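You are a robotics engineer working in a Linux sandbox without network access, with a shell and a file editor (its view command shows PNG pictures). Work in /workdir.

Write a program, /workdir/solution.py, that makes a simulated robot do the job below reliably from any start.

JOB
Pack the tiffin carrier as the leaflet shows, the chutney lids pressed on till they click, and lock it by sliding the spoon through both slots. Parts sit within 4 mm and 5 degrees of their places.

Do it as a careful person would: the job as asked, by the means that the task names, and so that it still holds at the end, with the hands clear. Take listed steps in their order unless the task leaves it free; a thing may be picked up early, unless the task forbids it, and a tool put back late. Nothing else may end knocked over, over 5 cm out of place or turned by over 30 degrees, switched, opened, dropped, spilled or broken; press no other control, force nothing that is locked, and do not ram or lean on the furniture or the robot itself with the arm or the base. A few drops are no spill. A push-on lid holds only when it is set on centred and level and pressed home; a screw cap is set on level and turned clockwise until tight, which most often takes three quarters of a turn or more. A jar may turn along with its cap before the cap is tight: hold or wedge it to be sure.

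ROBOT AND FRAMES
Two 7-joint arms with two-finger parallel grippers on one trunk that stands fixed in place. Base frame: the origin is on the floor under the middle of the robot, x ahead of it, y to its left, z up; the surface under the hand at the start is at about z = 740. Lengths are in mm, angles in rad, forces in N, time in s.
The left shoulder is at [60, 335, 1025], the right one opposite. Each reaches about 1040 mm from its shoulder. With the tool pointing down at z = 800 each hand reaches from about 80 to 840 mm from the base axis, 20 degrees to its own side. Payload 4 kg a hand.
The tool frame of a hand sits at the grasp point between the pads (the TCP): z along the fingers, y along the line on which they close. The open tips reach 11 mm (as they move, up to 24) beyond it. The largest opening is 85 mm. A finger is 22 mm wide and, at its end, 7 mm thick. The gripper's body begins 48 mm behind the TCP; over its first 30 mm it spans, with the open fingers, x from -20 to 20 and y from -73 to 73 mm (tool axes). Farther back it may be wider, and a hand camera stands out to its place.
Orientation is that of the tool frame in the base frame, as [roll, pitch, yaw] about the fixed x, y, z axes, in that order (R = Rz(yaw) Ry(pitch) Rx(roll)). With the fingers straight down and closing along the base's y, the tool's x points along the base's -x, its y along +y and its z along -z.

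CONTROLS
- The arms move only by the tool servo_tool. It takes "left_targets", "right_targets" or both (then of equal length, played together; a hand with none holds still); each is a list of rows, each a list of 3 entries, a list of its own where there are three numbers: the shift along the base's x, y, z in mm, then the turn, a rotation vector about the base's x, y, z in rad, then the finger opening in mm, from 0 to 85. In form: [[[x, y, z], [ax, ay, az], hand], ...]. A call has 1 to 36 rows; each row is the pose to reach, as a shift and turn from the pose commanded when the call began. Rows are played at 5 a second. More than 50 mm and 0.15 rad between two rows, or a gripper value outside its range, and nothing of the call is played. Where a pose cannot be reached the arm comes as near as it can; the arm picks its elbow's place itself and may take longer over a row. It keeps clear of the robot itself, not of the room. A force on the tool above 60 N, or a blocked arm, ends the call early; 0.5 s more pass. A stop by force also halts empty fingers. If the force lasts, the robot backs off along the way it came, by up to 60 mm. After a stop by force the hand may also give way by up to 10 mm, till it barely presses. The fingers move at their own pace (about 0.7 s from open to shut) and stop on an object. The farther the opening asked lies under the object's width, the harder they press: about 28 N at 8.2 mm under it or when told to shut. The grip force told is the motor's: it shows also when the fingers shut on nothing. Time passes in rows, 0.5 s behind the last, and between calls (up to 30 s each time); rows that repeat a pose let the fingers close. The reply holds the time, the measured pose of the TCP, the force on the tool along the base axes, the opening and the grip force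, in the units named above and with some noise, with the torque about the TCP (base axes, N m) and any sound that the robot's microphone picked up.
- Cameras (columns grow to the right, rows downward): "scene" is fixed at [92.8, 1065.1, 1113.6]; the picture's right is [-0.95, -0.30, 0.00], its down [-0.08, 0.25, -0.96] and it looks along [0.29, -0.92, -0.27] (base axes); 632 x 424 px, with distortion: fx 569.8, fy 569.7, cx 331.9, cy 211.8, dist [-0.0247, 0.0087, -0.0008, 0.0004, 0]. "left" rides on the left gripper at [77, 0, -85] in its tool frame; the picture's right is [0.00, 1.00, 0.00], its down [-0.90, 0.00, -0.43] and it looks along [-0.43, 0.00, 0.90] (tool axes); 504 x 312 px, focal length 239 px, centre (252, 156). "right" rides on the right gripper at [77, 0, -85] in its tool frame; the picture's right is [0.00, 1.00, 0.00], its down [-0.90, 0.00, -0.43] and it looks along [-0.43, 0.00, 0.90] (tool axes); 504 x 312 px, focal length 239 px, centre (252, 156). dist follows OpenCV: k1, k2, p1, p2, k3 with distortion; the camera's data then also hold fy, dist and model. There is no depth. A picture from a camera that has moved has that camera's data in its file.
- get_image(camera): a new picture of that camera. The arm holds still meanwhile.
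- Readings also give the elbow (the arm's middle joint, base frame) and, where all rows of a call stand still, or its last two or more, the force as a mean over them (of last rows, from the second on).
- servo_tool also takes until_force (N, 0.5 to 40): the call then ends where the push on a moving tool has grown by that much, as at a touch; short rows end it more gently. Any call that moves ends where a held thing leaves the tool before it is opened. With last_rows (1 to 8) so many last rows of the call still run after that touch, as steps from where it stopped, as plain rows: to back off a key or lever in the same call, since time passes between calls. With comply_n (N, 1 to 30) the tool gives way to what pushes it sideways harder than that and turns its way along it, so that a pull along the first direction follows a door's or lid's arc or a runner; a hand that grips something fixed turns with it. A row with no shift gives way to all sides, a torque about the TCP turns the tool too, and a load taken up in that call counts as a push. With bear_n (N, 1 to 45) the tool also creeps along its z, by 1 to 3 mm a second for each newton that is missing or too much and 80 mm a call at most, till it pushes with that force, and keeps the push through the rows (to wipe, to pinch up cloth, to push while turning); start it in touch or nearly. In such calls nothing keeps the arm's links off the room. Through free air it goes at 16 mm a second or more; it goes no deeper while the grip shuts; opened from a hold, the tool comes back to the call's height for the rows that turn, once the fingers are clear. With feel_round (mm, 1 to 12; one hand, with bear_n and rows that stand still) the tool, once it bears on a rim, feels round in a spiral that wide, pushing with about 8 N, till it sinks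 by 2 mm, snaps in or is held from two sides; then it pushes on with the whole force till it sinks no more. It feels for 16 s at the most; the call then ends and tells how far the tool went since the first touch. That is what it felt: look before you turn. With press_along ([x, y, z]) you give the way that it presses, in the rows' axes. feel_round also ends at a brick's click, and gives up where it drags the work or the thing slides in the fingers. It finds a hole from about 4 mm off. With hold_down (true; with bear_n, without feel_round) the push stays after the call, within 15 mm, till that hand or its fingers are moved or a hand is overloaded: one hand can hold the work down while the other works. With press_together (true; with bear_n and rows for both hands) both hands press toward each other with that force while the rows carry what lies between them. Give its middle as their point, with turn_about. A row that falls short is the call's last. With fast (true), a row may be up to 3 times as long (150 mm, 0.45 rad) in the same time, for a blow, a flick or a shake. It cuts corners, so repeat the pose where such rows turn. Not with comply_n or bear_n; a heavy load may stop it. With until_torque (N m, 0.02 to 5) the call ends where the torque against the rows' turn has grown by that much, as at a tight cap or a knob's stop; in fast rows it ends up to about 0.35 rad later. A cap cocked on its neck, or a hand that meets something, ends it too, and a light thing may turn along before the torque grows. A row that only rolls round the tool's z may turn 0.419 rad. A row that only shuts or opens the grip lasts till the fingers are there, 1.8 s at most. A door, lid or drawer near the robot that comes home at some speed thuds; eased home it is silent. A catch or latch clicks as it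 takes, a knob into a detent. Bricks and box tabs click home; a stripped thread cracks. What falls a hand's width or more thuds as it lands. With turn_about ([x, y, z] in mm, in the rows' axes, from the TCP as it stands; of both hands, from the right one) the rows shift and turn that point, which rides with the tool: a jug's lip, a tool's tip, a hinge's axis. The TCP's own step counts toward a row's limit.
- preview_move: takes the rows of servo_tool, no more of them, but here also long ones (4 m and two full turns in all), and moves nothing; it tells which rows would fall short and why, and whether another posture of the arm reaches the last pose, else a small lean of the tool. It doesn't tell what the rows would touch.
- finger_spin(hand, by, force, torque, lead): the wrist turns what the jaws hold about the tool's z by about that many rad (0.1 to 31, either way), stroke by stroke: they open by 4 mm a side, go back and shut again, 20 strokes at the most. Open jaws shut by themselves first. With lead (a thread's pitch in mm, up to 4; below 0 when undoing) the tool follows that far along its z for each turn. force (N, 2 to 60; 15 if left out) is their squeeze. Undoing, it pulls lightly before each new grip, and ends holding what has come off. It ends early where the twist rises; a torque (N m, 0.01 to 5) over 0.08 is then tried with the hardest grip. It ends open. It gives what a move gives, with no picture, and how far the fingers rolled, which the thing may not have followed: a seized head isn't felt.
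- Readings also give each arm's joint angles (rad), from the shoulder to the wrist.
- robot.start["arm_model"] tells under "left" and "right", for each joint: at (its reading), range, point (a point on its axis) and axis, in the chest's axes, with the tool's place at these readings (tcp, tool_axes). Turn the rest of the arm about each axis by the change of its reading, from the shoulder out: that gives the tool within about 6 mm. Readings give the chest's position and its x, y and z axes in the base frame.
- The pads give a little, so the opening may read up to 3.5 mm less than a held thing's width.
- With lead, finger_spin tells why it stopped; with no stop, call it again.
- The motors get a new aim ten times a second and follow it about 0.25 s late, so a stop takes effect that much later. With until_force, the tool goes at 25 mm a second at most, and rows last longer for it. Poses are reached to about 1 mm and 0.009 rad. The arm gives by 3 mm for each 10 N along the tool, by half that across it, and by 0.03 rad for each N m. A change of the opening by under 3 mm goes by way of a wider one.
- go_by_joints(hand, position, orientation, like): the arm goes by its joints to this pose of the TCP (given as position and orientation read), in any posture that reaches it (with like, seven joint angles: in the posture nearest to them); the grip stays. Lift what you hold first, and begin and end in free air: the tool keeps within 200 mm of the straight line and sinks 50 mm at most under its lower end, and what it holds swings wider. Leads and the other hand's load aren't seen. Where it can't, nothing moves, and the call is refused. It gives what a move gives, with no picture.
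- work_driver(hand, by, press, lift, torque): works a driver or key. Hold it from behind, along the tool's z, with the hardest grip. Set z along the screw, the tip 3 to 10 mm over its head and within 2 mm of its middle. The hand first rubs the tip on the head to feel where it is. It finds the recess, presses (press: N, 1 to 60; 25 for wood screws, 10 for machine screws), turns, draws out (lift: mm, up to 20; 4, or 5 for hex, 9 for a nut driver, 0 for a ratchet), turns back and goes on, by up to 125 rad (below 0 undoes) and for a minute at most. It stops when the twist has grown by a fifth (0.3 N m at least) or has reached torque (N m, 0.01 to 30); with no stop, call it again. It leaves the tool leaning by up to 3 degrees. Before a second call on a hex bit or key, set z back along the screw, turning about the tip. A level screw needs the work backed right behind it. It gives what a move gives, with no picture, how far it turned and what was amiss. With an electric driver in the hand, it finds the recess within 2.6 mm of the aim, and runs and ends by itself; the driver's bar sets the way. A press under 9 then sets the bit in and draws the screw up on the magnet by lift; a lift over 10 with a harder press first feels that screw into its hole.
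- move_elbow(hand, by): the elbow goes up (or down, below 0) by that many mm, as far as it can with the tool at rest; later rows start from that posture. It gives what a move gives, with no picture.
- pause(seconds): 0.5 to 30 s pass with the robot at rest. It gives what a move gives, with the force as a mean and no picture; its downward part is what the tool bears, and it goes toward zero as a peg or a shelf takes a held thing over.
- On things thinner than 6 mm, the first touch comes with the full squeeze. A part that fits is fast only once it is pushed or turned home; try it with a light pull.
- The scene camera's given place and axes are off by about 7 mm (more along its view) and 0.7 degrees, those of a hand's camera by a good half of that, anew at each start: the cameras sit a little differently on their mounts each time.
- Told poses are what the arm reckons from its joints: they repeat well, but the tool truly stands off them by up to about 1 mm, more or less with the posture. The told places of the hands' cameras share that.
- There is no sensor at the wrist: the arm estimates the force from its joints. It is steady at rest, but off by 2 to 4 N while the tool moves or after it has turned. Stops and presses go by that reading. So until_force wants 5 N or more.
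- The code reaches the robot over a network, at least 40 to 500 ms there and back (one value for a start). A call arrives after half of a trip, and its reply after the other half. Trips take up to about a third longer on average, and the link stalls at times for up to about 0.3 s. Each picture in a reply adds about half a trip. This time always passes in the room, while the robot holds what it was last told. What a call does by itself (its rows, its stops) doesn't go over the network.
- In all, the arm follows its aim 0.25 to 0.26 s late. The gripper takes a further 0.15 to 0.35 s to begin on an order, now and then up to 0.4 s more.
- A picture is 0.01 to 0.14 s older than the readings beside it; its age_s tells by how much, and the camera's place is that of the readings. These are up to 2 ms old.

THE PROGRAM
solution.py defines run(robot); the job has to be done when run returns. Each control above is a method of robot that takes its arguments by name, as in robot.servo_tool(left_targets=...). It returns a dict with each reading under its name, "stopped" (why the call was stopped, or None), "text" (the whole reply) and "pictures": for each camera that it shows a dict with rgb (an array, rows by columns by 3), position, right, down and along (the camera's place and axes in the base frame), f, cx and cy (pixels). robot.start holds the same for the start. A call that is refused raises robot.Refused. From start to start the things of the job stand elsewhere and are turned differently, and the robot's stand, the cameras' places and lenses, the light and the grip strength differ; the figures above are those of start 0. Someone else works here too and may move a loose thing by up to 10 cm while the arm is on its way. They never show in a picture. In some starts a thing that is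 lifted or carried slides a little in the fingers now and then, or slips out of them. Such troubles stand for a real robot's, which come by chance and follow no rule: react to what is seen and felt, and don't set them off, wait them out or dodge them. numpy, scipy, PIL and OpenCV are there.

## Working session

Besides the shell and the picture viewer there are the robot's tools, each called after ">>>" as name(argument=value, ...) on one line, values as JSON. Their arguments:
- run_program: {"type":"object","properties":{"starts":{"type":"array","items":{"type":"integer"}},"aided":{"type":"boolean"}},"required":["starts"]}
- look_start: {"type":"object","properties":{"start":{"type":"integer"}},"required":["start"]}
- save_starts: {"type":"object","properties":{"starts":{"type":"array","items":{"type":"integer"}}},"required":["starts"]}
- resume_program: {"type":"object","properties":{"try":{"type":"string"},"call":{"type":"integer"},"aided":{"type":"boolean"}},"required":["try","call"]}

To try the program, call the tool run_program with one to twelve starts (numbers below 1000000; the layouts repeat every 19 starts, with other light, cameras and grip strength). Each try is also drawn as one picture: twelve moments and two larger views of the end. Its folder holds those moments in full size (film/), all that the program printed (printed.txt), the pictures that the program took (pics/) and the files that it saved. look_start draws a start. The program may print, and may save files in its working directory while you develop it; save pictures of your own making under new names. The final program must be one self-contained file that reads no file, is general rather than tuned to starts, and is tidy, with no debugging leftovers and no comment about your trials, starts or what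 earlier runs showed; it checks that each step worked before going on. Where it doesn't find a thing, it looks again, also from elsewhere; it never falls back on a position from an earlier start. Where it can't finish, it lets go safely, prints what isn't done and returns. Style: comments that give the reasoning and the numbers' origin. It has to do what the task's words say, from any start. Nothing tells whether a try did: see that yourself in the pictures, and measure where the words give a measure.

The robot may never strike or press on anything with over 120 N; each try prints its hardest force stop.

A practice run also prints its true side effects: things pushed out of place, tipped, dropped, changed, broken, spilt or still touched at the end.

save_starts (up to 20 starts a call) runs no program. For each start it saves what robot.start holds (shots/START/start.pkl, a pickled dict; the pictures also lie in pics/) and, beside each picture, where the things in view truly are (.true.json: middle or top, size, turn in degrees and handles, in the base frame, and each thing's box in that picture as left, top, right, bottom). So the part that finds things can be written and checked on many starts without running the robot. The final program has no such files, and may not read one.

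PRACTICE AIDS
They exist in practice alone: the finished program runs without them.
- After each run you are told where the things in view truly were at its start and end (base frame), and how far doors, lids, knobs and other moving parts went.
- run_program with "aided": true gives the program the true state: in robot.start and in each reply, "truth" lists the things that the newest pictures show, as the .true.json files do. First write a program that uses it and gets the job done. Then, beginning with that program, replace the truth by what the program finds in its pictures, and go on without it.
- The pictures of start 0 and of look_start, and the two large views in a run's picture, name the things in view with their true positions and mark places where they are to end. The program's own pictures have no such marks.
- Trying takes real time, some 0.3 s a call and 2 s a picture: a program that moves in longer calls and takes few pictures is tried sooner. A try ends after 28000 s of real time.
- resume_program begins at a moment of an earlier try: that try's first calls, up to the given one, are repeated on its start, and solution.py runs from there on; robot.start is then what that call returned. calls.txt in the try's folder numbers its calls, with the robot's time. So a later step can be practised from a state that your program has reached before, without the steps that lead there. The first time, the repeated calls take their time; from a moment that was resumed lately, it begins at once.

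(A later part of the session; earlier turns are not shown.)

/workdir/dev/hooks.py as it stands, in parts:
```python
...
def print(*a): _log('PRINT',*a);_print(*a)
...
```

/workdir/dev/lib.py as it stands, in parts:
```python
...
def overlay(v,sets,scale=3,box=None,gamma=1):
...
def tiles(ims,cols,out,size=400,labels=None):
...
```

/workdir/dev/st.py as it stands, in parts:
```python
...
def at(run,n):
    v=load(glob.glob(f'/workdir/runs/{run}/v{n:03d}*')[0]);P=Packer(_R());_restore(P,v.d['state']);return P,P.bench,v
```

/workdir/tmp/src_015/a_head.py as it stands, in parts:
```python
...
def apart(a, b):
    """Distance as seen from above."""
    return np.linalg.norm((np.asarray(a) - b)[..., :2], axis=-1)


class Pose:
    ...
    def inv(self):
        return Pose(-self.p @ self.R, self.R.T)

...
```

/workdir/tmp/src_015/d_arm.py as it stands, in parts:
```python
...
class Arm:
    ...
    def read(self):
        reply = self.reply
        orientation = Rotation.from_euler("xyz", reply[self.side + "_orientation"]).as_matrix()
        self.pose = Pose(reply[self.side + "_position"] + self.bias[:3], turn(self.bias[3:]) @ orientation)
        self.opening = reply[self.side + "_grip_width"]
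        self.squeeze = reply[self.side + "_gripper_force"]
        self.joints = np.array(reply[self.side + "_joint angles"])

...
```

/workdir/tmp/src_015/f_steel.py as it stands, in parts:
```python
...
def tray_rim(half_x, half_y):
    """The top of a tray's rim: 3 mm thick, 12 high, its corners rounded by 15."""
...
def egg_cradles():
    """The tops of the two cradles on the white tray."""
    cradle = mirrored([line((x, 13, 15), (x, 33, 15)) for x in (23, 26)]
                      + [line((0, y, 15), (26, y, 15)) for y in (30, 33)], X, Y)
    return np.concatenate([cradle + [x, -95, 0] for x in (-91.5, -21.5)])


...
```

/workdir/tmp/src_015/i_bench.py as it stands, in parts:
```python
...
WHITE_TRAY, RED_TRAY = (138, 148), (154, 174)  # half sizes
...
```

```bash
cd /workdir && cat dev/pk.py && echo ------- && cat dev/t41.py && echo ------- && cat dev/t42.py && echo ------ && cat dev/x6.py && echo ----- && cat dev/hooks.py && cat dev/build.sh dev/st.py
```

```text
exec(open('/workdir/dev/lib.py').read())
TINT=TINTS['pakoda']
def contour(view,c,mode=0):
    a=unit(c-view.camera.p);ax=np.linalg.svd(a[None])[2][1:];th=np.arange(72)*5*DEG;n=np.c_[np.cos(th),np.sin(th)]@ax
    rs=np.arange(6,25,.2);px=view.project(c+n[:,None]*rs[:,None])
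    tint=sample(view.tinted(TINT).rgb[...,0],px,cv2.INTER_CUBIC);rgb=np.sqrt(sample(view.rgb,px,cv2.INTER_CUBIC).clip(0)+8)
    fall=np.maximum(-np.gradient(cv2.GaussianBlur(tint,(0,1),4),axis=1),0)
    con=np.linalg.norm(np.gradient(cv2.GaussianBlur(rgb,(0,1),1.5),axis=1),axis=2)
    e=fall*con**[1,0,2,.5][mode]
    e=e/(e.max(1,keepdims=True)+1e-9)
    from scipy.ndimage import gaussian_filter
    e=gaussian_filter(e,(.7,1),mode=('wrap','nearest'))*gaussian_filter(e,(3,8),mode=('wrap','nearest'))
    k=e.argmax(1);w=e*(abs(np.arange(len(rs))-k[:,None])<=2);r=(w*rs).sum(1)/(w.sum(1)+1e-12)
    pts=c+n*r[:,None];ok=view.sees(c+n*(r[:,None]+1.5))
    h=((pts-c)@n.T).max(0);m=unit(n-a*h[:,None]/np.linalg.norm(c-view.camera.p))
    return m,m@view.camera.p,ok,pts
def sets():
    for r in(58,59,61,62,63):
        for t,names in pickle.load(open(f'/workdir/runs/015_start{r}/photo.pkl','rb')): yield r,t,[f'/workdir/runs/015_start{r}/{n}.pkl' for n in names]
-------
exec(open('dev/pk.py').read())
D=pickle.load(open('tmp/contours.pkl','rb'));rng=np.random.default_rng(0)
def prep(t,S,mode):
    m=np.array([s[mode][0] for s in S]);h=np.array([s[mode][1] for s in S])-m@t[:3];return m,h
th=np.arange(72)*5*DEG;Bm=np.c_[np.ones(72),np.cos(th),np.sin(th)];PJ=np.eye(72)-Bm@np.linalg.pinv(Bm)
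def res(V,R,m,h): return (h-(m@R@V.T).max(-1))@PJ
def polish(V,R,m,h):
    s=least_squares(lambda w:res(V,turn(w)@R,m,h).ravel(),np.zeros(3),loss='soft_l1',f_scale=.2,diff_step=1e-3);R=turn(s.x)@R;return R,abs(res(V,R,m,h)).mean()
if __name__=='__main__':
  mode=int(sys.argv[1]);N=int(sys.argv[2]);V=PAKODA_LUMPS-12*Z;MH=[prep(t,S,mode) for r,t,S in D]
  if len(sys.argv)>3: V=pickle.load(open(sys.argv[3],'rb'))[0]
  for it in range(5):
    Rs=[];E=[]
    for (r,t,S),(m,h) in zip(D,MH):
        if t[4]<3: R=turn(Z*t[3]*DEG);e=abs(res(V,R,m,h)).mean()
        else:
            C=[turn(level(a)*t[4]*DEG) for a in angles(180,5)];C=[turn(Z*(t[3]*DEG-heading(R[:,0])+d))@R for R in C for d in(0,)]
            R,e=polish(V,min(C,key=lambda R:abs(res(V,R,m,h)).mean()),m,h)
        Rs.append(R);E.append(e)
    E=np.array(E);good=E<np.percentile(E,[50,75,90,93,93][it])
    for inner in range(25):
        n=[];y=[]
        for (m,h),R,g,d in zip(MH,Rs,good,D):
            if g or d[1][4]<3:
                p=(m@R@V.T).max(-1);n.append((m@R).reshape(-1,3));y.append((p+(h-p)@(PJ*.9+.1*np.eye(72))).ravel())
        n=np.concatenate(n);y=np.concatenate(y);A=n@V.T;k=A.argmax(1);top=np.sort(A,1);e=y-top[:,-1]
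        if inner<16 and it<4:
            use=np.bincount(k,(top[:,-1]-top[:,-2])**2,len(V))
            if len(V)>=N: V=np.delete(V,np.argsort(use)[:1+(len(V)>N)],0)
            c=n[rng.choice(len(n),400)];W=np.exp((c@n[::3].T-1)/.008);j=((W@e[::3].clip(-.6,.6))/(W.sum(1)+10)).argmax();c=c[j];w=np.exp((V@c-(V@c).max())/.25);V=np.r_[V,[w@V/w.sum()+c*.25]]
        for _ in range(3):
            A=n@V.T;k=A.argmax(1);e=y-A.max(1);w=1/(1+(e/.3)**2)
            for j in range(len(V)): s=k==j;V[j]+=np.linalg.solve((n[s].T*w[s])@n[s]+.5*np.eye(3),(n[s].T*w[s])@e[s])
    print(it,len(V),np.percentile(E,[10,50,90,100]).round(3).tolist(),end='; ')
  pickle.dump((V,Rs),open(f'tmp/hull{mode}_{N}.pkl','wb'));print('\ntilt err',np.percentile([abs(np.degrees(np.arccos(R[2,2]))-d[1][4]) for R,d in zip(Rs,D)],[50,90,100]),V.min(0),V.max(0))
-------
__name__='x';exec(open('dev/t41.py').read())
V,Rs=pickle.load(open(sys.argv[1],'rb'));mode=int(sys.argv[1][8])
C=Rotation.random(20000,random_state=0).as_matrix().astype(np.float32);VC=C@V.T.astype(np.float32)
P2=np.eye(24)-Bm[::3]@np.linalg.pinv(Bm[::3]);out=[]
for (r,t,S),Rt in zip(D,Rs):
    m,h=prep(t,S,mode)
    if len(m)>5 : continue
    E=[abs((h[i,::3]-(m[i,::3].astype(np.float32)@VC).max(-1))@P2).mean(1) for i in range(min(3,len(m)))];o=[]
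    for k in(1,2,3):
        R,e=min((polish(V,C[j],m[:k],h[:k]) for j in np.argsort(sum(E[:k]))[:8]),key=lambda x:x[1])
        eu=min(abs(res(V,turn(Z*a),m[:k],h[:k])).mean() for a in angles(180,2))
        o+=[np.degrees(np.arccos(min(1,R[:,2]@Rt[:,2]))),e,eu]
    out.append([t[4]]+o)
O=np.array(out);T=O[:,0]>5
for k in range(3): print(k+1,'wrong',(O[T,1+3*k]>15).sum(),T.sum(),'best',np.percentile(O[T,2+3*k],[0,50,100]),'upright fit',np.sort(O[T,3+3*k])[:6],'ratio',np.sort(O[T,3+3*k]/O[T,2+3*k])[:4])
print(O[~T,3])
------
def _photo(P):
    H,B=P.hands,P.bench;rng=np.random.default_rng(int(B.frame.pose.p[0]*1000)%9973);out=[]
    def tr(p):
        t=min([t for t in _S['truth'] if 'pak' in t['name']],key=lambda t:apart(p,t['centre']));return np.array([*t['centre'],t['yaw'],t['tilt']])
    def shots(c,ways):
        names=[]
        for az,el in ways:
            try: names.append(H.look_at(c,[(d/15+abs(a)/4,c+d*(level((az+a)*DEG)*np.cos(el*DEG)+Z*np.sin(el*DEG))) for d in (165,190,220) for a in (-10,0,10)]).name)
            except Trouble as e:
                _log('SHOT',az,el,e)
                if 'neither' not in str(e): H.get_clear()
        t=tr(c);out.append((t,names));_pk.dump(out,open('photo.pkl','wb'));_log('PHOTO',t,len(names));return t
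    order=sorted(B.pakodas,key=lambda p:-min(apart(B.obstacles(p),p.pose.p).min(),60)+apart(p.pose.p,[400,-150,0])/15);part=order.pop(0)
    H.inspect(part);t=shots(part.pose.p+12*Z,[(az+el,el) for az in range(0,360,36) for el in (32,55)])
    while _S['t']<2000:
      try:
        c=t[:3];ball=Part('pakoda',lathe((8,-11),(15,-3),(15,3),(8,11)),1,[pinch(0*Z,30,10,y*DEG,p*DEG,aside=0) for y in range(0,360,30) for p in (-40,-25,25)],tint='pakoda');pose=Pose(c);O=B.obstacles(part);best=None
        for _ in range(60):
            g=ball.grips[rng.integers(len(ball.grips))];pitch=_ypr(g.hand)[1];rot=np.sign(pitch)*rng.uniform(55,88)*DEG
            spots=list(free_spots(B,part));R=turn(Z*rng.uniform(-1,1)*2)@turn(g.hand.R[:,1]*rot)
            puts={a:ways_to_put(a,ball,[g],[Pose(s+rng.uniform(16,30)*Z,R) for s in spots[:2]],O) for a in H.arms};plan=best_transfer(ball,pose,puts,O);cost=plan.cost-g.cost-abs(rot)*8
            if best is None or cost<best[0]: best=(cost,plan)
        plan=best[1];arm=plan.arm;H.hover(plan,pose,44);pose=Pose(tr(c)[:3]);arm.feel_to(pose@plan.take)
        for w in (25.5,22,18.8):
            arm.set_grip(w)
            if arm.squeeze>5: break
        arm.move(arm.pose+HOVER*Z,60);part.pose=None;H.travel(plan.goal@plan.take+30*Z);arm.feel_to(plan.goal@plan.take);_log('TUMBLE',_ypr(plan.take),_ypr(plan.goal@plan.take),arm.is_holding());H.let_go(14)
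        H.look_down(plan.goal.p,260);t=tr(plan.goal.p);part.pose=Pose(t[:3]-12*Z);a=rng.uniform(0,360)
        t=shots(t[:3],[(0,89)]+[(a+k*90,48) for k in range(4 if t[4]>5 else 0)])
      except Exception as e:
        _log('TRIAL',_tb.format_exc()[-300:]);H.get_clear();part.pose=part.pose or Pose(t[:3]-12*Z);part=order.pop(0);H.inspect(part);t=tr(part.pose.p)
_steps0=Packer.steps
def _steps(self):
    self.attempt(lambda:0);S=_steps0(self);k=_layout(self.bench);_log('LAYOUT',k)
    return [('photo',_photo,self)] if k in(1,2,4,5,6) else S
Packer.steps=_steps
_clear0=Hands.get_clear
def _clear(self):
    if _S['t']>2400: raise RuntimeError('time')
    _clear0(self)
Hands.get_clear=_clear
-----


# ---- development hooks (not part of the final program)
import pickle as _pk, sys as _sys, time as _time, traceback as _tb
np.set_printoptions(precision=1, suppress=True, linewidth=200)
_S=dict(n=0,truth=[],t=0,calls=0,t0=_time.time());_logf=open('log.txt','w')
def _log(*a):
    _logf.write(f"{_S['t']:.0f}s c{_S['calls']} "+' '.join(str(x) for x in a)+'\n');_logf.flush()
_print=print
def print(*a): _log('PRINT',*a);_print(*a)
def _who(k=2,n=2): return '_'.join(_sys._getframe(j).f_code.co_name for j in range(k+n-1,k-1,-1)).replace('<','').replace('>','')
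class _Robot:
    def __init__(s,r): s.r=r;s.start=r.start;s.Refused=r.Refused
    def __getattr__(s,n):
        def f(**k):
            rep=getattr(s.r,n)(**k);_S['calls']+=1;_S['t']=rep.get('time_s',_S['t']);_S['rep']=rep
            if n=='move_elbow': _log('ELBOW',np.array(rep[k['hand']+'_joint angles']))
            if n=='get_image': _S['truth']=rep.get('truth') or []
            if rep.get('stopped'): _log('STOP',rep['stopped'][:200])
            for key in rep:
                if 'sound' in key or 'hear' in key or 'micro' in key: _log('SOUND',key,rep[key])
            if 'bear_n' in k or _S['calls']==1: _log('TEXT',list(rep.keys()) if _S['calls']==1 else '',' | '.join(l for l in rep['text'].split('\n') if not any(w in l for w in ('joint ang','elbow','chest','orientation')))[:900])
            return rep
        return f
_look0=Arm.look
def _look(self):
    v=_look0(self);rep=_S['rep']
    name=f"v{_S['n']:03d}_{self.side[0]}_{_who()}";_S['n']+=1
    _pk.dump(dict(rep['pictures'][self.side],w=self.opening,mp=self.mount.p,mR=self.mount.R,side=self.side,truth=rep.get('truth'),q=self.joints,t=_S['t'],state=_state()),open(name+'.pkl','wb'))
    v.name=name;_log('look',name,self.pose.p,_ypr(self.pose),'w',self.opening,'q3',self.joints[2].round(1))
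    return v
Arm.look=_look
def _ypr(h): return (Rotation.from_matrix(h.R@FINGERS_DOWN.T).as_euler('ZYX')*[1,-1,1]/DEG).round().astype(int)
_NM={'frame':'frame','red tin':'red-b','yellow tin':'yellow-b','green tin':'green-b','tiffin lid':'tiffin lid','spoon':'spoon','pakoda':'pakoda','egg':'egg','red pot':'tomato','green pot':'mint','green pot lid':'green pot lid','red pot lid':'red pot lid'}
def _vs_truth(part,pose):
    T=[t for t in _S['truth'] if _NM.get(part.name,'?') in t['name']]
    if not T: return ''
    t=min(T,key=lambda t:apart(pose.p,t['centre']));c=pose@(Z*t['size'][2]/2*(part.name not in('spoon','egg')))
    return f"err {c-t['centre']} yaw {wrap(pose.yaw/DEG-t['yaw'],360/min(part.turns,1000)):.1f} ttilt {t['tilt']} dip {pose.dip/DEG:.1f}"
_sight0=Part.sight
def _sight(self,views,guess,*a,**k):
    pose,score=_sight0(self,views,guess,*a,**k)
    if len(views)<=2 and (_who(2,1) not in('take_stock','sighting') or score<.45):
        d=guess.inv@pose
        _log('  sight',self.name,f'{score:.2f}',pose.p,f'yaw {pose.yaw/DEG:.1f} tilt {pose.tilt/DEG:.1f} moved',pose.p-guess.p,turn_vector(d.R)/DEG,_vs_truth(self,pose))
    return pose,score
Part.sight=_sight
_held0=Part.sight_held
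def _held(self,view,guess):
    pose,score=_held0(self,view,guess)
    _log('  held',self.name,f'{score:.2f} moved',pose.p-guess.p,_vs_truth(self,pose))
    return pose,score
Part.sight_held=_held
def _rel(berths):
    B=_S['P'].bench;T=_S['truth'];top=[t for t in T if _NM[B.top.name] in t['name']]
    if not top: return
    F=facing(Pose.flat(top[0]['centre'],top[0]['yaw']*DEG),B.top.pose.yaw);out=[]
    for b in berths:
        Q=[t for t in T if _NM[b.parts[0].name] in t['name'] and apart((F@b.places[0]).p,t['centre'])<20]
        if Q:
            m,q=min((((F@q).inv@Pose.flat(Q[0]['centre'],Q[0]['yaw']*DEG),q) for q in b.places),key=lambda m:abs(m[0].yaw))
            e=(B.top.pose@q).inv@b.part.pose if b.part else Pose()
            out.append(f"({m.p[0]:.1f},{m.p[1]:.1f} {m.yaw/DEG:.0f}d t{Q[0]['tilt']}|{e.p[0]:.1f},{e.p[1]:.1f} {e.yaw/DEG:.0f})")
    _log('REL',B.top.name,top[0]['centre'],top[0]['yaw'],top[0]['tilt'],*out)
def _wrapm(cls,name,after):
    f0=getattr(cls,name)
    def f(self,*a,**k):
        r=f0(self,*a,**k);after(self,r,*a);return r
    setattr(cls,name,f)
_wrapm(Arm,'feel_to',lambda s,r,*a:_log('  feel_to left',round(r,1),s.pose.p-a[0].p,'z',s.pose.p[2].round(1),'F',s.reply[s.side+'_wrist_force']))
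_wrapm(Arm,'set_grip',lambda s,r,*a:a[0]<85 and (s.squeeze>1 or _who(3,1)!='close_on') and _log('  grip',round(float(a[0]),1),'->',s.opening,s.reply[s.side+'_gripper_force'],'F',s.reply[s.side+'_wrist_force']))
_wrapm(Bench,'note_stack',lambda s,r,*a:_log('  frame',_vs_truth(s.frame,s.frame.pose)))
_wrapm(Packer,'take_stock',lambda s,r,*a:_rel(*a))
_wrapm(Part,'colouring',lambda s,r,*a:r<.7 and _log('  colouring',s.name,round(r,2)))
_wrapm(Hands,'nudge',lambda s,r,*a:_log('NUDGED',a[0].name,a[1].goal.p-a[0].pose.p,round(wrap(a[1].goal.yaw-a[0].pose.yaw)/DEG,1),_ypr(a[1].take),round(a[1].cost,1)))
_wrapm(Hands,'inspect',lambda s,r,*a:_log('INSPECTED',a[0].name,_vs_truth(a[0],a[0].pose)))
def _watched(s,r,*a):
    p=s.arm.pose@s.arm.held;T={t['name']:(t['centre'],t['yaw'],t['tilt']) for t in _S['truth'] if 'spoon' in t['name'] or 'frame' in t['name']}
    _log('WATCH moved',round(r,1),'aim',s.aim.p,'tip',(s.frame.inv@p)@(SPOON_TIP*X),'dip',round(p.dip/DEG,2),'held',s.arm.held.inv.p,round(s.arm.held.inv.dip/DEG,2),*T.values())
_wrapm(Threader,'watch',_watched)
_plan0=plan_move
def plan_move(*a):
    t=_time.time();p,d=_plan0(*a);_log('PLAN',a[1].name,p.arm.side,'direct' if d else 'RELAY',round(p.cost,1),_ypr(p.take),'goal',p.goal.p,f'{_time.time()-t:.1f}s real {_time.time()-_S["t0"]:.0f}');return p,d
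def _parts(B): return [B.frame,*B.tins.values(),B.cover,B.spoon,*B.pakodas,*B.eggs,*B.pots.values(),*B.caps.values()]
def _state():
    P=_S['P'];B=P.bench;A=_parts(B);pr=lambda p:(p.p,p.R) if p else None
    return dict(strength=[a.strength for a in P.hands.arms],poses=[pr(p.pose) for p in A],packed=[A.index(p) for p in B.packed],top=A.index(B.top),trays={k:pr(v) for k,v in B.trays.items()},fixed=B.fixed.astype(np.float32),
        arms=[(pr(a.mount),a.bias.copy(),a.grip,A.index(a.load) if a.load else None,pr(a.held)) for a in P.hands.arms],arm=P.hands.arms.index(P.hands.arm),calls=_S['calls'])
def _restore(P,d):
    B=P.bench;A=_parts(B);po=lambda q:Pose(*q) if q else None
    for p,q in zip(A,d['poses']): p.pose=po(q)
    for a,q in zip(P.hands.arms,d['strength']): a.strength=q
    B.packed=[A[k] for k in d['packed']];B.loose=[p for p in A if p not in B.packed];B.top=A[d['top']];B.trays={k:po(v) for k,v in d['trays'].items()};B.fixed=d['fixed'].astype(float)
    for a,(m,b,g,l,h) in zip(P.hands.arms,d['arms']): a.mount,a.bias,a.grip,a.load,a.held=po(m),b,g,(None if l is None else A[l]),po(h)
    P.hands.arm=P.hands.arms[d['arm']]
_init0=Packer.__init__
def _init(self,robot): _S['P']=self;_init0(self,robot)
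Packer.__init__=_init
_run0=run
def run(robot):
    try: _main(_Robot(robot))
    except Exception: _log(_tb.format_exc());_print(_tb.format_exc()[-300:])
    _print('sim',_S['t'],'real',round(_time.time()-_S['t0']),'pics',_S['n'])
_main=_run0
#!/bin/bash
# usage: build.sh [extra dev files]
cd /workdir; cat src/[a-y]_*.py dev/hooks.py "$@" > solution.py; python -m pyflakes solution.py 2>/dev/null; python -c "compile(open('solution.py').read(),'s','exec')"
exec(open('/workdir/dev/lib.py').read())
class _R:
    Refused=RuntimeError
    start={s+k:v for s in('left','right') for k,v in {'_position':np.zeros(3),'_orientation':np.zeros(3),'_grip_width':85,'_gripper_force':0,'_joint angles':np.zeros(7)}.items()}
_h=open('/workdir/dev/hooks.py').read();exec(_h[_h.index('def _parts'):_h.index('_init0=')]);exec(_h[_h.index('def _ypr'):_h.index('_NM=')])
def at(run,n):
    v=load(glob.glob(f'/workdir/runs/{run}/v{n:03d}*')[0]);P=Packer(_R());_restore(P,v.d['state']);return P,P.bench,v
```

```bash
cd /workdir && cat dev/lib.py && grep -n "def tray_rim" -A 42 src/f_steel.py && sed -n 1,25p src/f_steel.py && cat dev/mock.py && ls runs | tail -15
```

```text
import glob,pickle,sys,time,os
DBG={};PADW=3
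for _f in sorted(glob.glob('/workdir/src/[a-y]_*.py')): exec(compile(open(_f).read(),_f,'exec'))
np.set_printoptions(precision=2,suppress=True,linewidth=200)
sys.path.insert(0,'/workdir/dev')
from montage import montage
def load(f,mount=None):
    d=pickle.load(open(f,'rb'));v=View(d,d['w'],mount or Pose(d['mp'],d['mR']));v.d=d;v.name=f.split('/')[-1][:-4];v.side=d['side'];return v
def loadall(pat): return [load(f) for f in sorted(glob.glob(pat))]
def overlay(v,sets,scale=3,box=None,gamma=1):
    im=cv2.resize(v.rgb[...,::-1],None,fx=scale,fy=scale,interpolation=cv2.INTER_CUBIC).clip(0,255)
    im=(255*(im/255)**gamma).astype(np.uint8).copy()
    cols=[(0,0,255),(0,255,0),(255,0,255),(0,255,255),(255,255,0),(255,0,0)]
    allp=[]
    for k,P in enumerate(sets):
        P=np.asarray(P,float)
        if P.ndim==3: P=P[:,0]
        uv=v.project(P) if P.shape[-1]==3 else P
        allp.append(uv.reshape(-1,2))
        for u in uv.reshape(-1,2):
            if abs(u).max()<3000: cv2.circle(im,tuple((((u+.5)*scale-.5)*16).astype(int).tolist()),12,cols[k%6],-1,cv2.LINE_AA,4)
    if isinstance(box,str):
        a=np.concatenate(allp);lo=np.clip(a.min(0)-15,0,[490,300]);hi=np.clip(a.max(0)+15,lo+10,[504,312]);box=[*lo,*hi]
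    if box is not None: b=(np.array(box)*scale).astype(int);im=im[b[1]:b[3],b[0]:b[2]]
    return im
def tiles(ims,cols,out,size=400,labels=None):
    o=[]
    w,h=(size,size) if np.isscalar(size) else size
    for k,im in enumerate(ims):
        s=min(w/im.shape[1],h/im.shape[0]);r=cv2.resize(im,None,fx=s,fy=s,interpolation=cv2.INTER_AREA if s<1 else cv2.INTER_CUBIC)[:h,:w]
        t=np.zeros((h,w,3),np.uint8);t[:r.shape[0],:r.shape[1]]=r
        if labels: cv2.putText(t,str(labels[k]),(2,12),0,.42,(0,255,255))
        o.append(t)
    while len(o)%cols:o.append(o[0]*0)
    cv2.imwrite(out,np.vstack([np.hstack(o[i:i+cols]) for i in range(0,len(o),cols)]))

def survey(s):
    C=pickle.load(open('/workdir/dev/cal7.pkl','rb'))
    return [load(f,Pose(*C[s,f.split('/')[-1][5]])) for f in sorted(glob.glob(f'/workdir/runs/007_start{s}/v*.pkl'))]
def truth(s):
    T=[]
    for v in survey(s)[::-1]:
        for t in v.d['truth']:
            if not any(u['name']==t['name'] and apart(np.array(u['centre']),t['centre'])<15 for u in T): T.append(t)
    return T
def ortho(v,P,ra,rb,res,step=10,gamma=1,A=X,B=Y):
    a,b=np.meshgrid(np.arange(ra[0],ra[1]+1e-6,res),np.arange(rb[0],rb[1]+1e-6,res))
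    im=sample(v.rgb,v.project(P@(a[...,None]*A+b[...,None]*B)),cv2.INTER_CUBIC)[...,::-1].clip(0,255)
    im=(255*(im/255)**gamma).astype(np.uint8).copy()
    if not step: return im
    ov=im.copy()
    xs=np.arange(np.ceil(ra[0]/step)*step,ra[1],step);ys=np.arange(np.ceil(rb[0]/step)*step,rb[1],step)
    for x in xs: u=int(round((x-ra[0])/res));cv2.line(ov,(u,0),(u,9999),(0,255,255),1)
    for y in ys: u=int(round((y-rb[0])/res));cv2.line(ov,(0,u),(9999,u),(0,255,255),1)
    im=cv2.addWeighted(im,.75,ov,.25,0)
    for x in xs: cv2.putText(im,'%g'%x,(int((x-ra[0])/res)+1,10),0,.33,(0,0,255))
    for y in ys: cv2.putText(im,'%g'%y,(0,int((y-rb[0])/res)-1),0,.33,(0,0,255))
    return im
def old(n,h='r',r=3):
    d=pickle.load(open(f'/workdir/runs/00{r}_start0/{n}.pkl','rb'));C=pickle.load(open('/workdir/dev/cal7.pkl','rb'))
    v=View(d,d['w'],Pose(*C[0,h]));v.d=d;return v
91:def tray_rim(half_x, half_y):
92-    """The top of a tray's rim: 3 mm thick, 12 high, its corners rounded by 15."""
93-    edges = []
94-    for inset in (0, 3):
95-        corner = ring(15 - inset, 12)
96-        edges += [line((half_x - inset, 0, 12), (half_x - inset, half_y - 15, 12), 3),
97-                  line((0, half_y - inset, 12), (half_x - 15, half_y - inset, 12), 3),
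98-                  corner[(corner[:, 0, :2] > 0).all(1)] + [half_x - 15, half_y - 15, 0]]
99-    return mirrored(edges, X, Y)
100-
101-
102-def egg_cradles():
103-    """The tops of the two cradles on the white tray."""
104-    cradle = mirrored([line((x, 13, 15), (x, 33, 15)) for x in (23, 26)]
105-                      + [line((0, y, 15), (26, y, 15)) for y in (30, 33)], X, Y)
106-    return np.concatenate([cradle + [x, -95, 0] for x in (-91.5, -21.5)])
107-
108-
109-def spoon_rests():
110-    """The tops of the two blocks on the white tray."""
111-    rest = mirrored([line((0, 4, 0), (14, 4, 0)), line((14, 0, 0), (14, 4, 0))], X, Y)
112-    return np.concatenate([rest + [113, y, REST_TOP] for y in (-45, 83)])
113-
114-
115-def find_anywhere(views, edges, count):
116-    """The likeliest places on the table for a level outline."""
117-    places = np.dstack(np.meshgrid(np.arange(100, 860, 2), np.arange(-620, 860, 2), 0)).astype(float)
118-    cells = (edges[:, 0, 1::-1] / 2).round().astype(int)
119-    half = abs(cells).max()
120-    score = np.zeros(places.shape[:2], np.float32)
121-    for view in views:
122-        nx, ny = view.outline(edges + view.camera.p * [1, 1, 0])[1].T
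123-        template = np.zeros((2 * half + 1, 2 * half + 1, 2), np.float32)
124-        np.add.at(template, tuple(cells.T + half), np.c_[nx * nx - ny * ny, 2 * nx * ny])
125-        seen = sample(view.edge_map(1.5), view.project(places + edges[0, 0, 2] * Z))
126-        score = np.maximum(score, sum(cv2.filter2D(seen[..., k], -1, template[..., k]) for k in (0, 1)))
127-    peaks = score == cv2.dilate(score, np.ones((41, 41)))
128-    return places[peaks][np.argsort(-score[peaks])[:count]]
129-
130-
# ---------------------------------------------------------------- the steel parts

# Sizes measured on the parts. Each has its origin under its middle and x through its lugs.
TIN_RADIUS, TIN_HEIGHT, TIN_FLOOR, DIVIDER_TOP, LUG_TOP = 68.0, 56.0, 6.0, 20.5, 49.0
RIM_RADIUS, RIM_Z = 67.0, 55.0  # a tin's rim as it is seen
TIN_BORE = 64.0  # as the fingers feel it
FRAME_RADIUS, FRAME_FLOOR, STACK_PITCH = 72.5, 6.0, 52.0
KNOB_RADIUS, KNOB_TOP, COVER_TOP = 17.5, 22.0, 6.0
UPRIGHT_IN, UPRIGHT_OUT, UPRIGHT_HALF, UPRIGHT_TOP = 70.0, 73.0, 13.0, 210.0
SLOT_Z, SLOT_HALF_WIDTH, SLOT_HALF_HEIGHT = 189.5, 8.0, 3.75
SPOON_TIP, BAR_HALF_WIDTH, BAR_HALF_HEIGHT = -112.5, 5.5, 1.5
BOWL_X, BOWL_LENGTH, BOWL_WIDTH, BOWL_DEPTH = 89.5, 46.0, 32.0, 6.5
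TRAY, REST_TOP = TABLE + 4.0, 18.0

DIVIDERS = {  # end points, from above
    "red": [(level(k * 60 * DEG) * 3, level(k * 60 * DEG) * 65) for k in range(6)],
    "yellow": [(-65 * Y, 65 * Y)] + [(-57 * X + y * Y, 57 * X + y * Y) for y in (-32.5, 32.5)],
    "green": [],
}


def lug_edges(z):
    return mirrored([line((69, 15, z), (80, 15, z), 1.5), line((68, 20, z), (80, 20, z), 1.5),
                     line((80, 15, z), (80, 20, z), 1.5)], X, Y)

# kinematic mock: whole job without vision; reports joint margins, elbow height, troubles
__name__='x';exec(open('/workdir/dev/t13.py').read());exec(open('/workdir/dev/ik.py').read())
class Mock:
    class Refused(Exception): pass
    def __init__(s,P):
        s.P=P;s.q={a.side:a.posture(a.home) for a in P.hands.arms};s.t=0;s.g=dict(left=85,right=85);s.notes=[];s.low=2000;s.q7=0;s.pics=0
        for a in P.hands.arms: s.q[a.side]=ik_path(a.side,s.q[a.side],[a.home])[-1][0]
    def reply(s,stopped=None):
        r=dict(stopped=stopped,heard='click')
        for k,q in s.q.items():
            T,Pn,_=fk(k,q);r.update({k+'_position':T.p,k+'_orientation':Rotation.from_matrix(T.R).as_euler('xyz'),k+'_grip_width':s.g[k],k+'_gripper_force':0,k+'_joint angles':q,k+'_elbow':Pn[3],k+'_wrist_force':[0,0,0]})
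        return r
    def where(s): return '/'.join(f.name for f in __import__('traceback').extract_stack()[4:-3] if f.name not in('follow','servo','attempt','pack'))
    def servo_tool(s,**k):
        for side in s.q:
            if side+'_targets' in k:
                rows=k[side+'_targets'];T=fk(side,s.q[side])[0];path=[Pose(T.p+p,turn(w)@T.R) for p,w,g in rows]
                assert len(rows)<=36
                for a,b in zip([T]+path,path): assert np.linalg.norm(a.p-b.p)<50 and np.linalg.norm(turn_vector(a.R@b.R.T))<.15,s.where()
                o=ik_path(side,s.q[side],path);s.q[side]=o[-1][0];s.g[side]=rows[-1][2];s.t+=.2*len(rows)+.9
                low=min(e[2] for _,e,_ in o);q7=max(abs(q[6]) for q,_,_ in o);q4=min(q[3] for q,_,_ in o);q6=max(abs(q[5]) for q,_,_ in o);q5=max(abs(q[4]) for q,_,_ in o);err=max(e for _,_,e in o)
                def body(k,q):
                    T,Pn,_=fk(k,q);return np.concatenate([np.linspace(Pn[1],Pn[3],10),np.linspace(Pn[3],Pn[5],10),np.linspace(Pn[5],T.p,10)])
                other=[k for k in s.q if k!=side][0];ob=np.r_[body(other,s.q[other]),np.linspace([-66,0,900],[-66,0,1700],20)];gap=min(np.linalg.norm(body(side,q)[:,None]-ob,axis=2).min() for q,_,_ in o[::-4])
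                if gap<150: s.notes.append(f'  GAP {gap:.0f} {s.where()}')
                s.low=min(s.low,low);s.q7=max(s.q7,q7)
                if low<1120 or q7>2.9 or err>.004 or q4<.2 or q6>1.93 or q5>2.5: s.notes.append(f'  {side} low{low:.0f} q7 {q7:.2f} q4 {q4:.2f} q5 {q5:.1f} q6 {q6:.2f} err {err*1000:.0f} {T.p.round()}>{path[-1].p.round()} {s.where()}')
        return s.reply()
    def pause(s,seconds): s.t+=seconds+.5;return s.reply()
    def go_by_joints(s,hand,position,orientation,like):
        s.q[hand]=ik_path(hand,like,[Pose(position,Rotation.from_euler('xyz',orientation).as_matrix())])[-1][0];s.t+=4;return s.reply()
    def move_elbow(s,hand,by):
        q=s.q[hand];T=fk(hand,q)[0];s.t+=2.5
        for _ in range(60):
            _,Pn,A=fk(hand,q);n=np.linalg.svd(np.r_[np.cross(A,T.p-Pn).T/1000,A.T])[2][-1]*.05
            c=max((q+n,q-n),key=lambda c:fk(hand,c)[1][3][2])
            if fk(hand,c)[1][3][2]<=Pn[3][2] or abs(c[6])>2.9: break
            q=ik_path(hand,c,[T])[-1][0]
        s.q[hand]=q;return s.reply()
    def get_image(s,camera):
        C=fk(camera,s.q[camera])[0]@MOUNT;s.t+=1.5;s.pics+=1
        return dict(pictures={camera:dict(rgb=np.zeros((312,504,3)),f=239,cx=252,cy=156,position=C.p,right=C.R[:,0],down=C.R[:,1],along=C.R[:,2])})
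rng=np.random.default_rng(0)
Part.sight=lambda s,v,g,*a,**k:(g,.9);Part.sight_held=lambda s,v,g:(g,.9);Part.refine=lambda s,v,g,k:(g,.9);Part.colouring=lambda *a:1
search_edges=lambda v,m,g,*a,**k:(g,.9);fit_edges=lambda v,m,g,*a,**k:g;View.tinted=lambda s,t:s
Threader.carrier_shift=lambda *a:0;Threader.gauge_spoon=lambda *a:True
def _close(s,w,f): s.set_grip(w);s.shut=w;s.robot.t+=2
Arm.close_on=_close;Arm.is_holding=lambda s:s.grip==getattr(s,'shut',0)
Bench.note_all=lambda *a:None
_plan0=plan_move
def plan_move(*a):
    p,d=_plan0(*a);PL.append(f"{a[1].name[:3]}{p.arm.side[0].upper()}{p.cost:.0f}{'' if d else '*'}");return p,d
if os.environ.get('EXTRA'): exec(open(os.environ['EXTRA']).read())
for s in map(int,sys.argv[1:]):
    t0=time.time();P=packer(s);M=Mock(P);P.troubles=(Trouble,Mock.Refused);PL=[]
    for a in P.hands.arms: a.robot=M;a.strength=30;a.take_in(M.reply())
    P.pack();print(s,f'sim {M.t:.0f} pics {M.pics} low {M.low:.0f} q7 {M.q7:.2f}',*PL,f'({time.time()-t0:.0f}s)');[print(n[:170]) for n in M.notes[:4]];sys.stdout.flush()
014_start5
014_start6
014_start8
015_start52
015_start53
015_start57
015_start58
015_start59
015_start60
015_start61
015_start62
015_start63
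015_start64
015_start66
015_start67
```

```bash
cd /workdir && cat dev/t13.py | head -20; cat dev/t22.py; cat > dev/t47.py <<'E'
exec(open('dev/st.py').read())
ims=[]
for run,n in(('015_start52',98),('015_start53',46),('014_start17',136)):
    P,B,v=at(run,n);T=B.trays[WHITE_TRAY];print(v.name,[(p.name,(T.inv@p.pose.p).round()[:2]) for p in B.loose if p.pose and p.tint and apart(T.inv@p.pose.p,[0,-100,0])<120])
    ims.append(overlay(v,[T@egg_cradles()[::3],T@tray_rim(*WHITE_TRAY)[::3]],3,[130,40,380,280]))
tiles(ims,3,'tmp/a.png',520)
E
python dev/t47.py
```

```text
exec(open('/workdir/dev/lib.py').read())
class FR:
    Refused=OSError
    start={f'{s}_{k}':v for s in('left','right') for k,v in dict(orientation=[3.14,0,0],position=[0,0,0],grip_width=85,gripper_force=0,wrist_force=[0,0,0]).items()}
for s in('left','right'): FR.start[s+'_joint angles']=[0]*7
def parts_of(B): return [B.frame,*B.tins.values(),B.cover,B.spoon,*B.pakodas,*B.eggs,*B.pots.values(),*B.caps.values()]
NM={'frame':'frame','red tin':'red-b','yellow tin':'yellow-b','green tin':'green-b','tiffin lid':'tiffin lid','spoon':'spoon','pakoda':'pakoda','egg':'egg','red pot':'tomato','green pot':'mint'}
def packer(s):
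    P=Packer(FR);B=P.bench;f=f'tmp/bench{s}c.pkl'
    if not os.path.exists(f):
        run=[r for r in sorted(glob.glob('runs/0*_start*')) if int(r.split('start')[1].split('_')[0])%19==s and glob.glob(r+'/v014*')][-1];V=[load(g) for g in sorted(glob.glob(run+'/v*.pkl'))[:15]];st=V[-1].d['state']
        V=[v for v in V if 'overview' in v.name]
        for v in V: v.remount(Pose(*st['arms'][v.side=='right'][0]))
        B.fixed=st['fixed'][st['fixed'][:,2]>760].astype(float);t0=time.time();B.note_trays(V);B.note_all(V)
        T=[t for v in V for t in v.d['truth'] or []];o=[]
        for p in parts_of(B):
            if p.pose is None: o.append(p.name+' MISSING')
            elif p.name in NM and T:
                t=min([t for t in T if NM[p.name] in t['name']],key=lambda t:apart(p.pose.p,t['centre']))
                o.append(f"{p.name[:3]} {apart(p.pose.p,t['centre']):.0f}/{wrap(p.pose.yaw/DEG-t['yaw'],360/min(p.turns,999)):.0f}")
__name__='x';exec(open('/workdir/dev/t13.py').read())
for s in map(int,sys.argv[1:]): packer(s);sys.stdout.flush()
v098_l_look_at__look [('green pot lid', array([  38., -122.])), ('red pot lid', array([ 53., -36.]))]
v046_l_look_at__look [('pakoda', array([ -20., -109.])), ('green pot lid', array([  46., -121.])), ('red pot lid', array([ 52., -35.]))]
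v136_l_look_at__look [('green pot lid', array([  38., -118.])), ('red pot lid', array([ 52., -36.]))]
```

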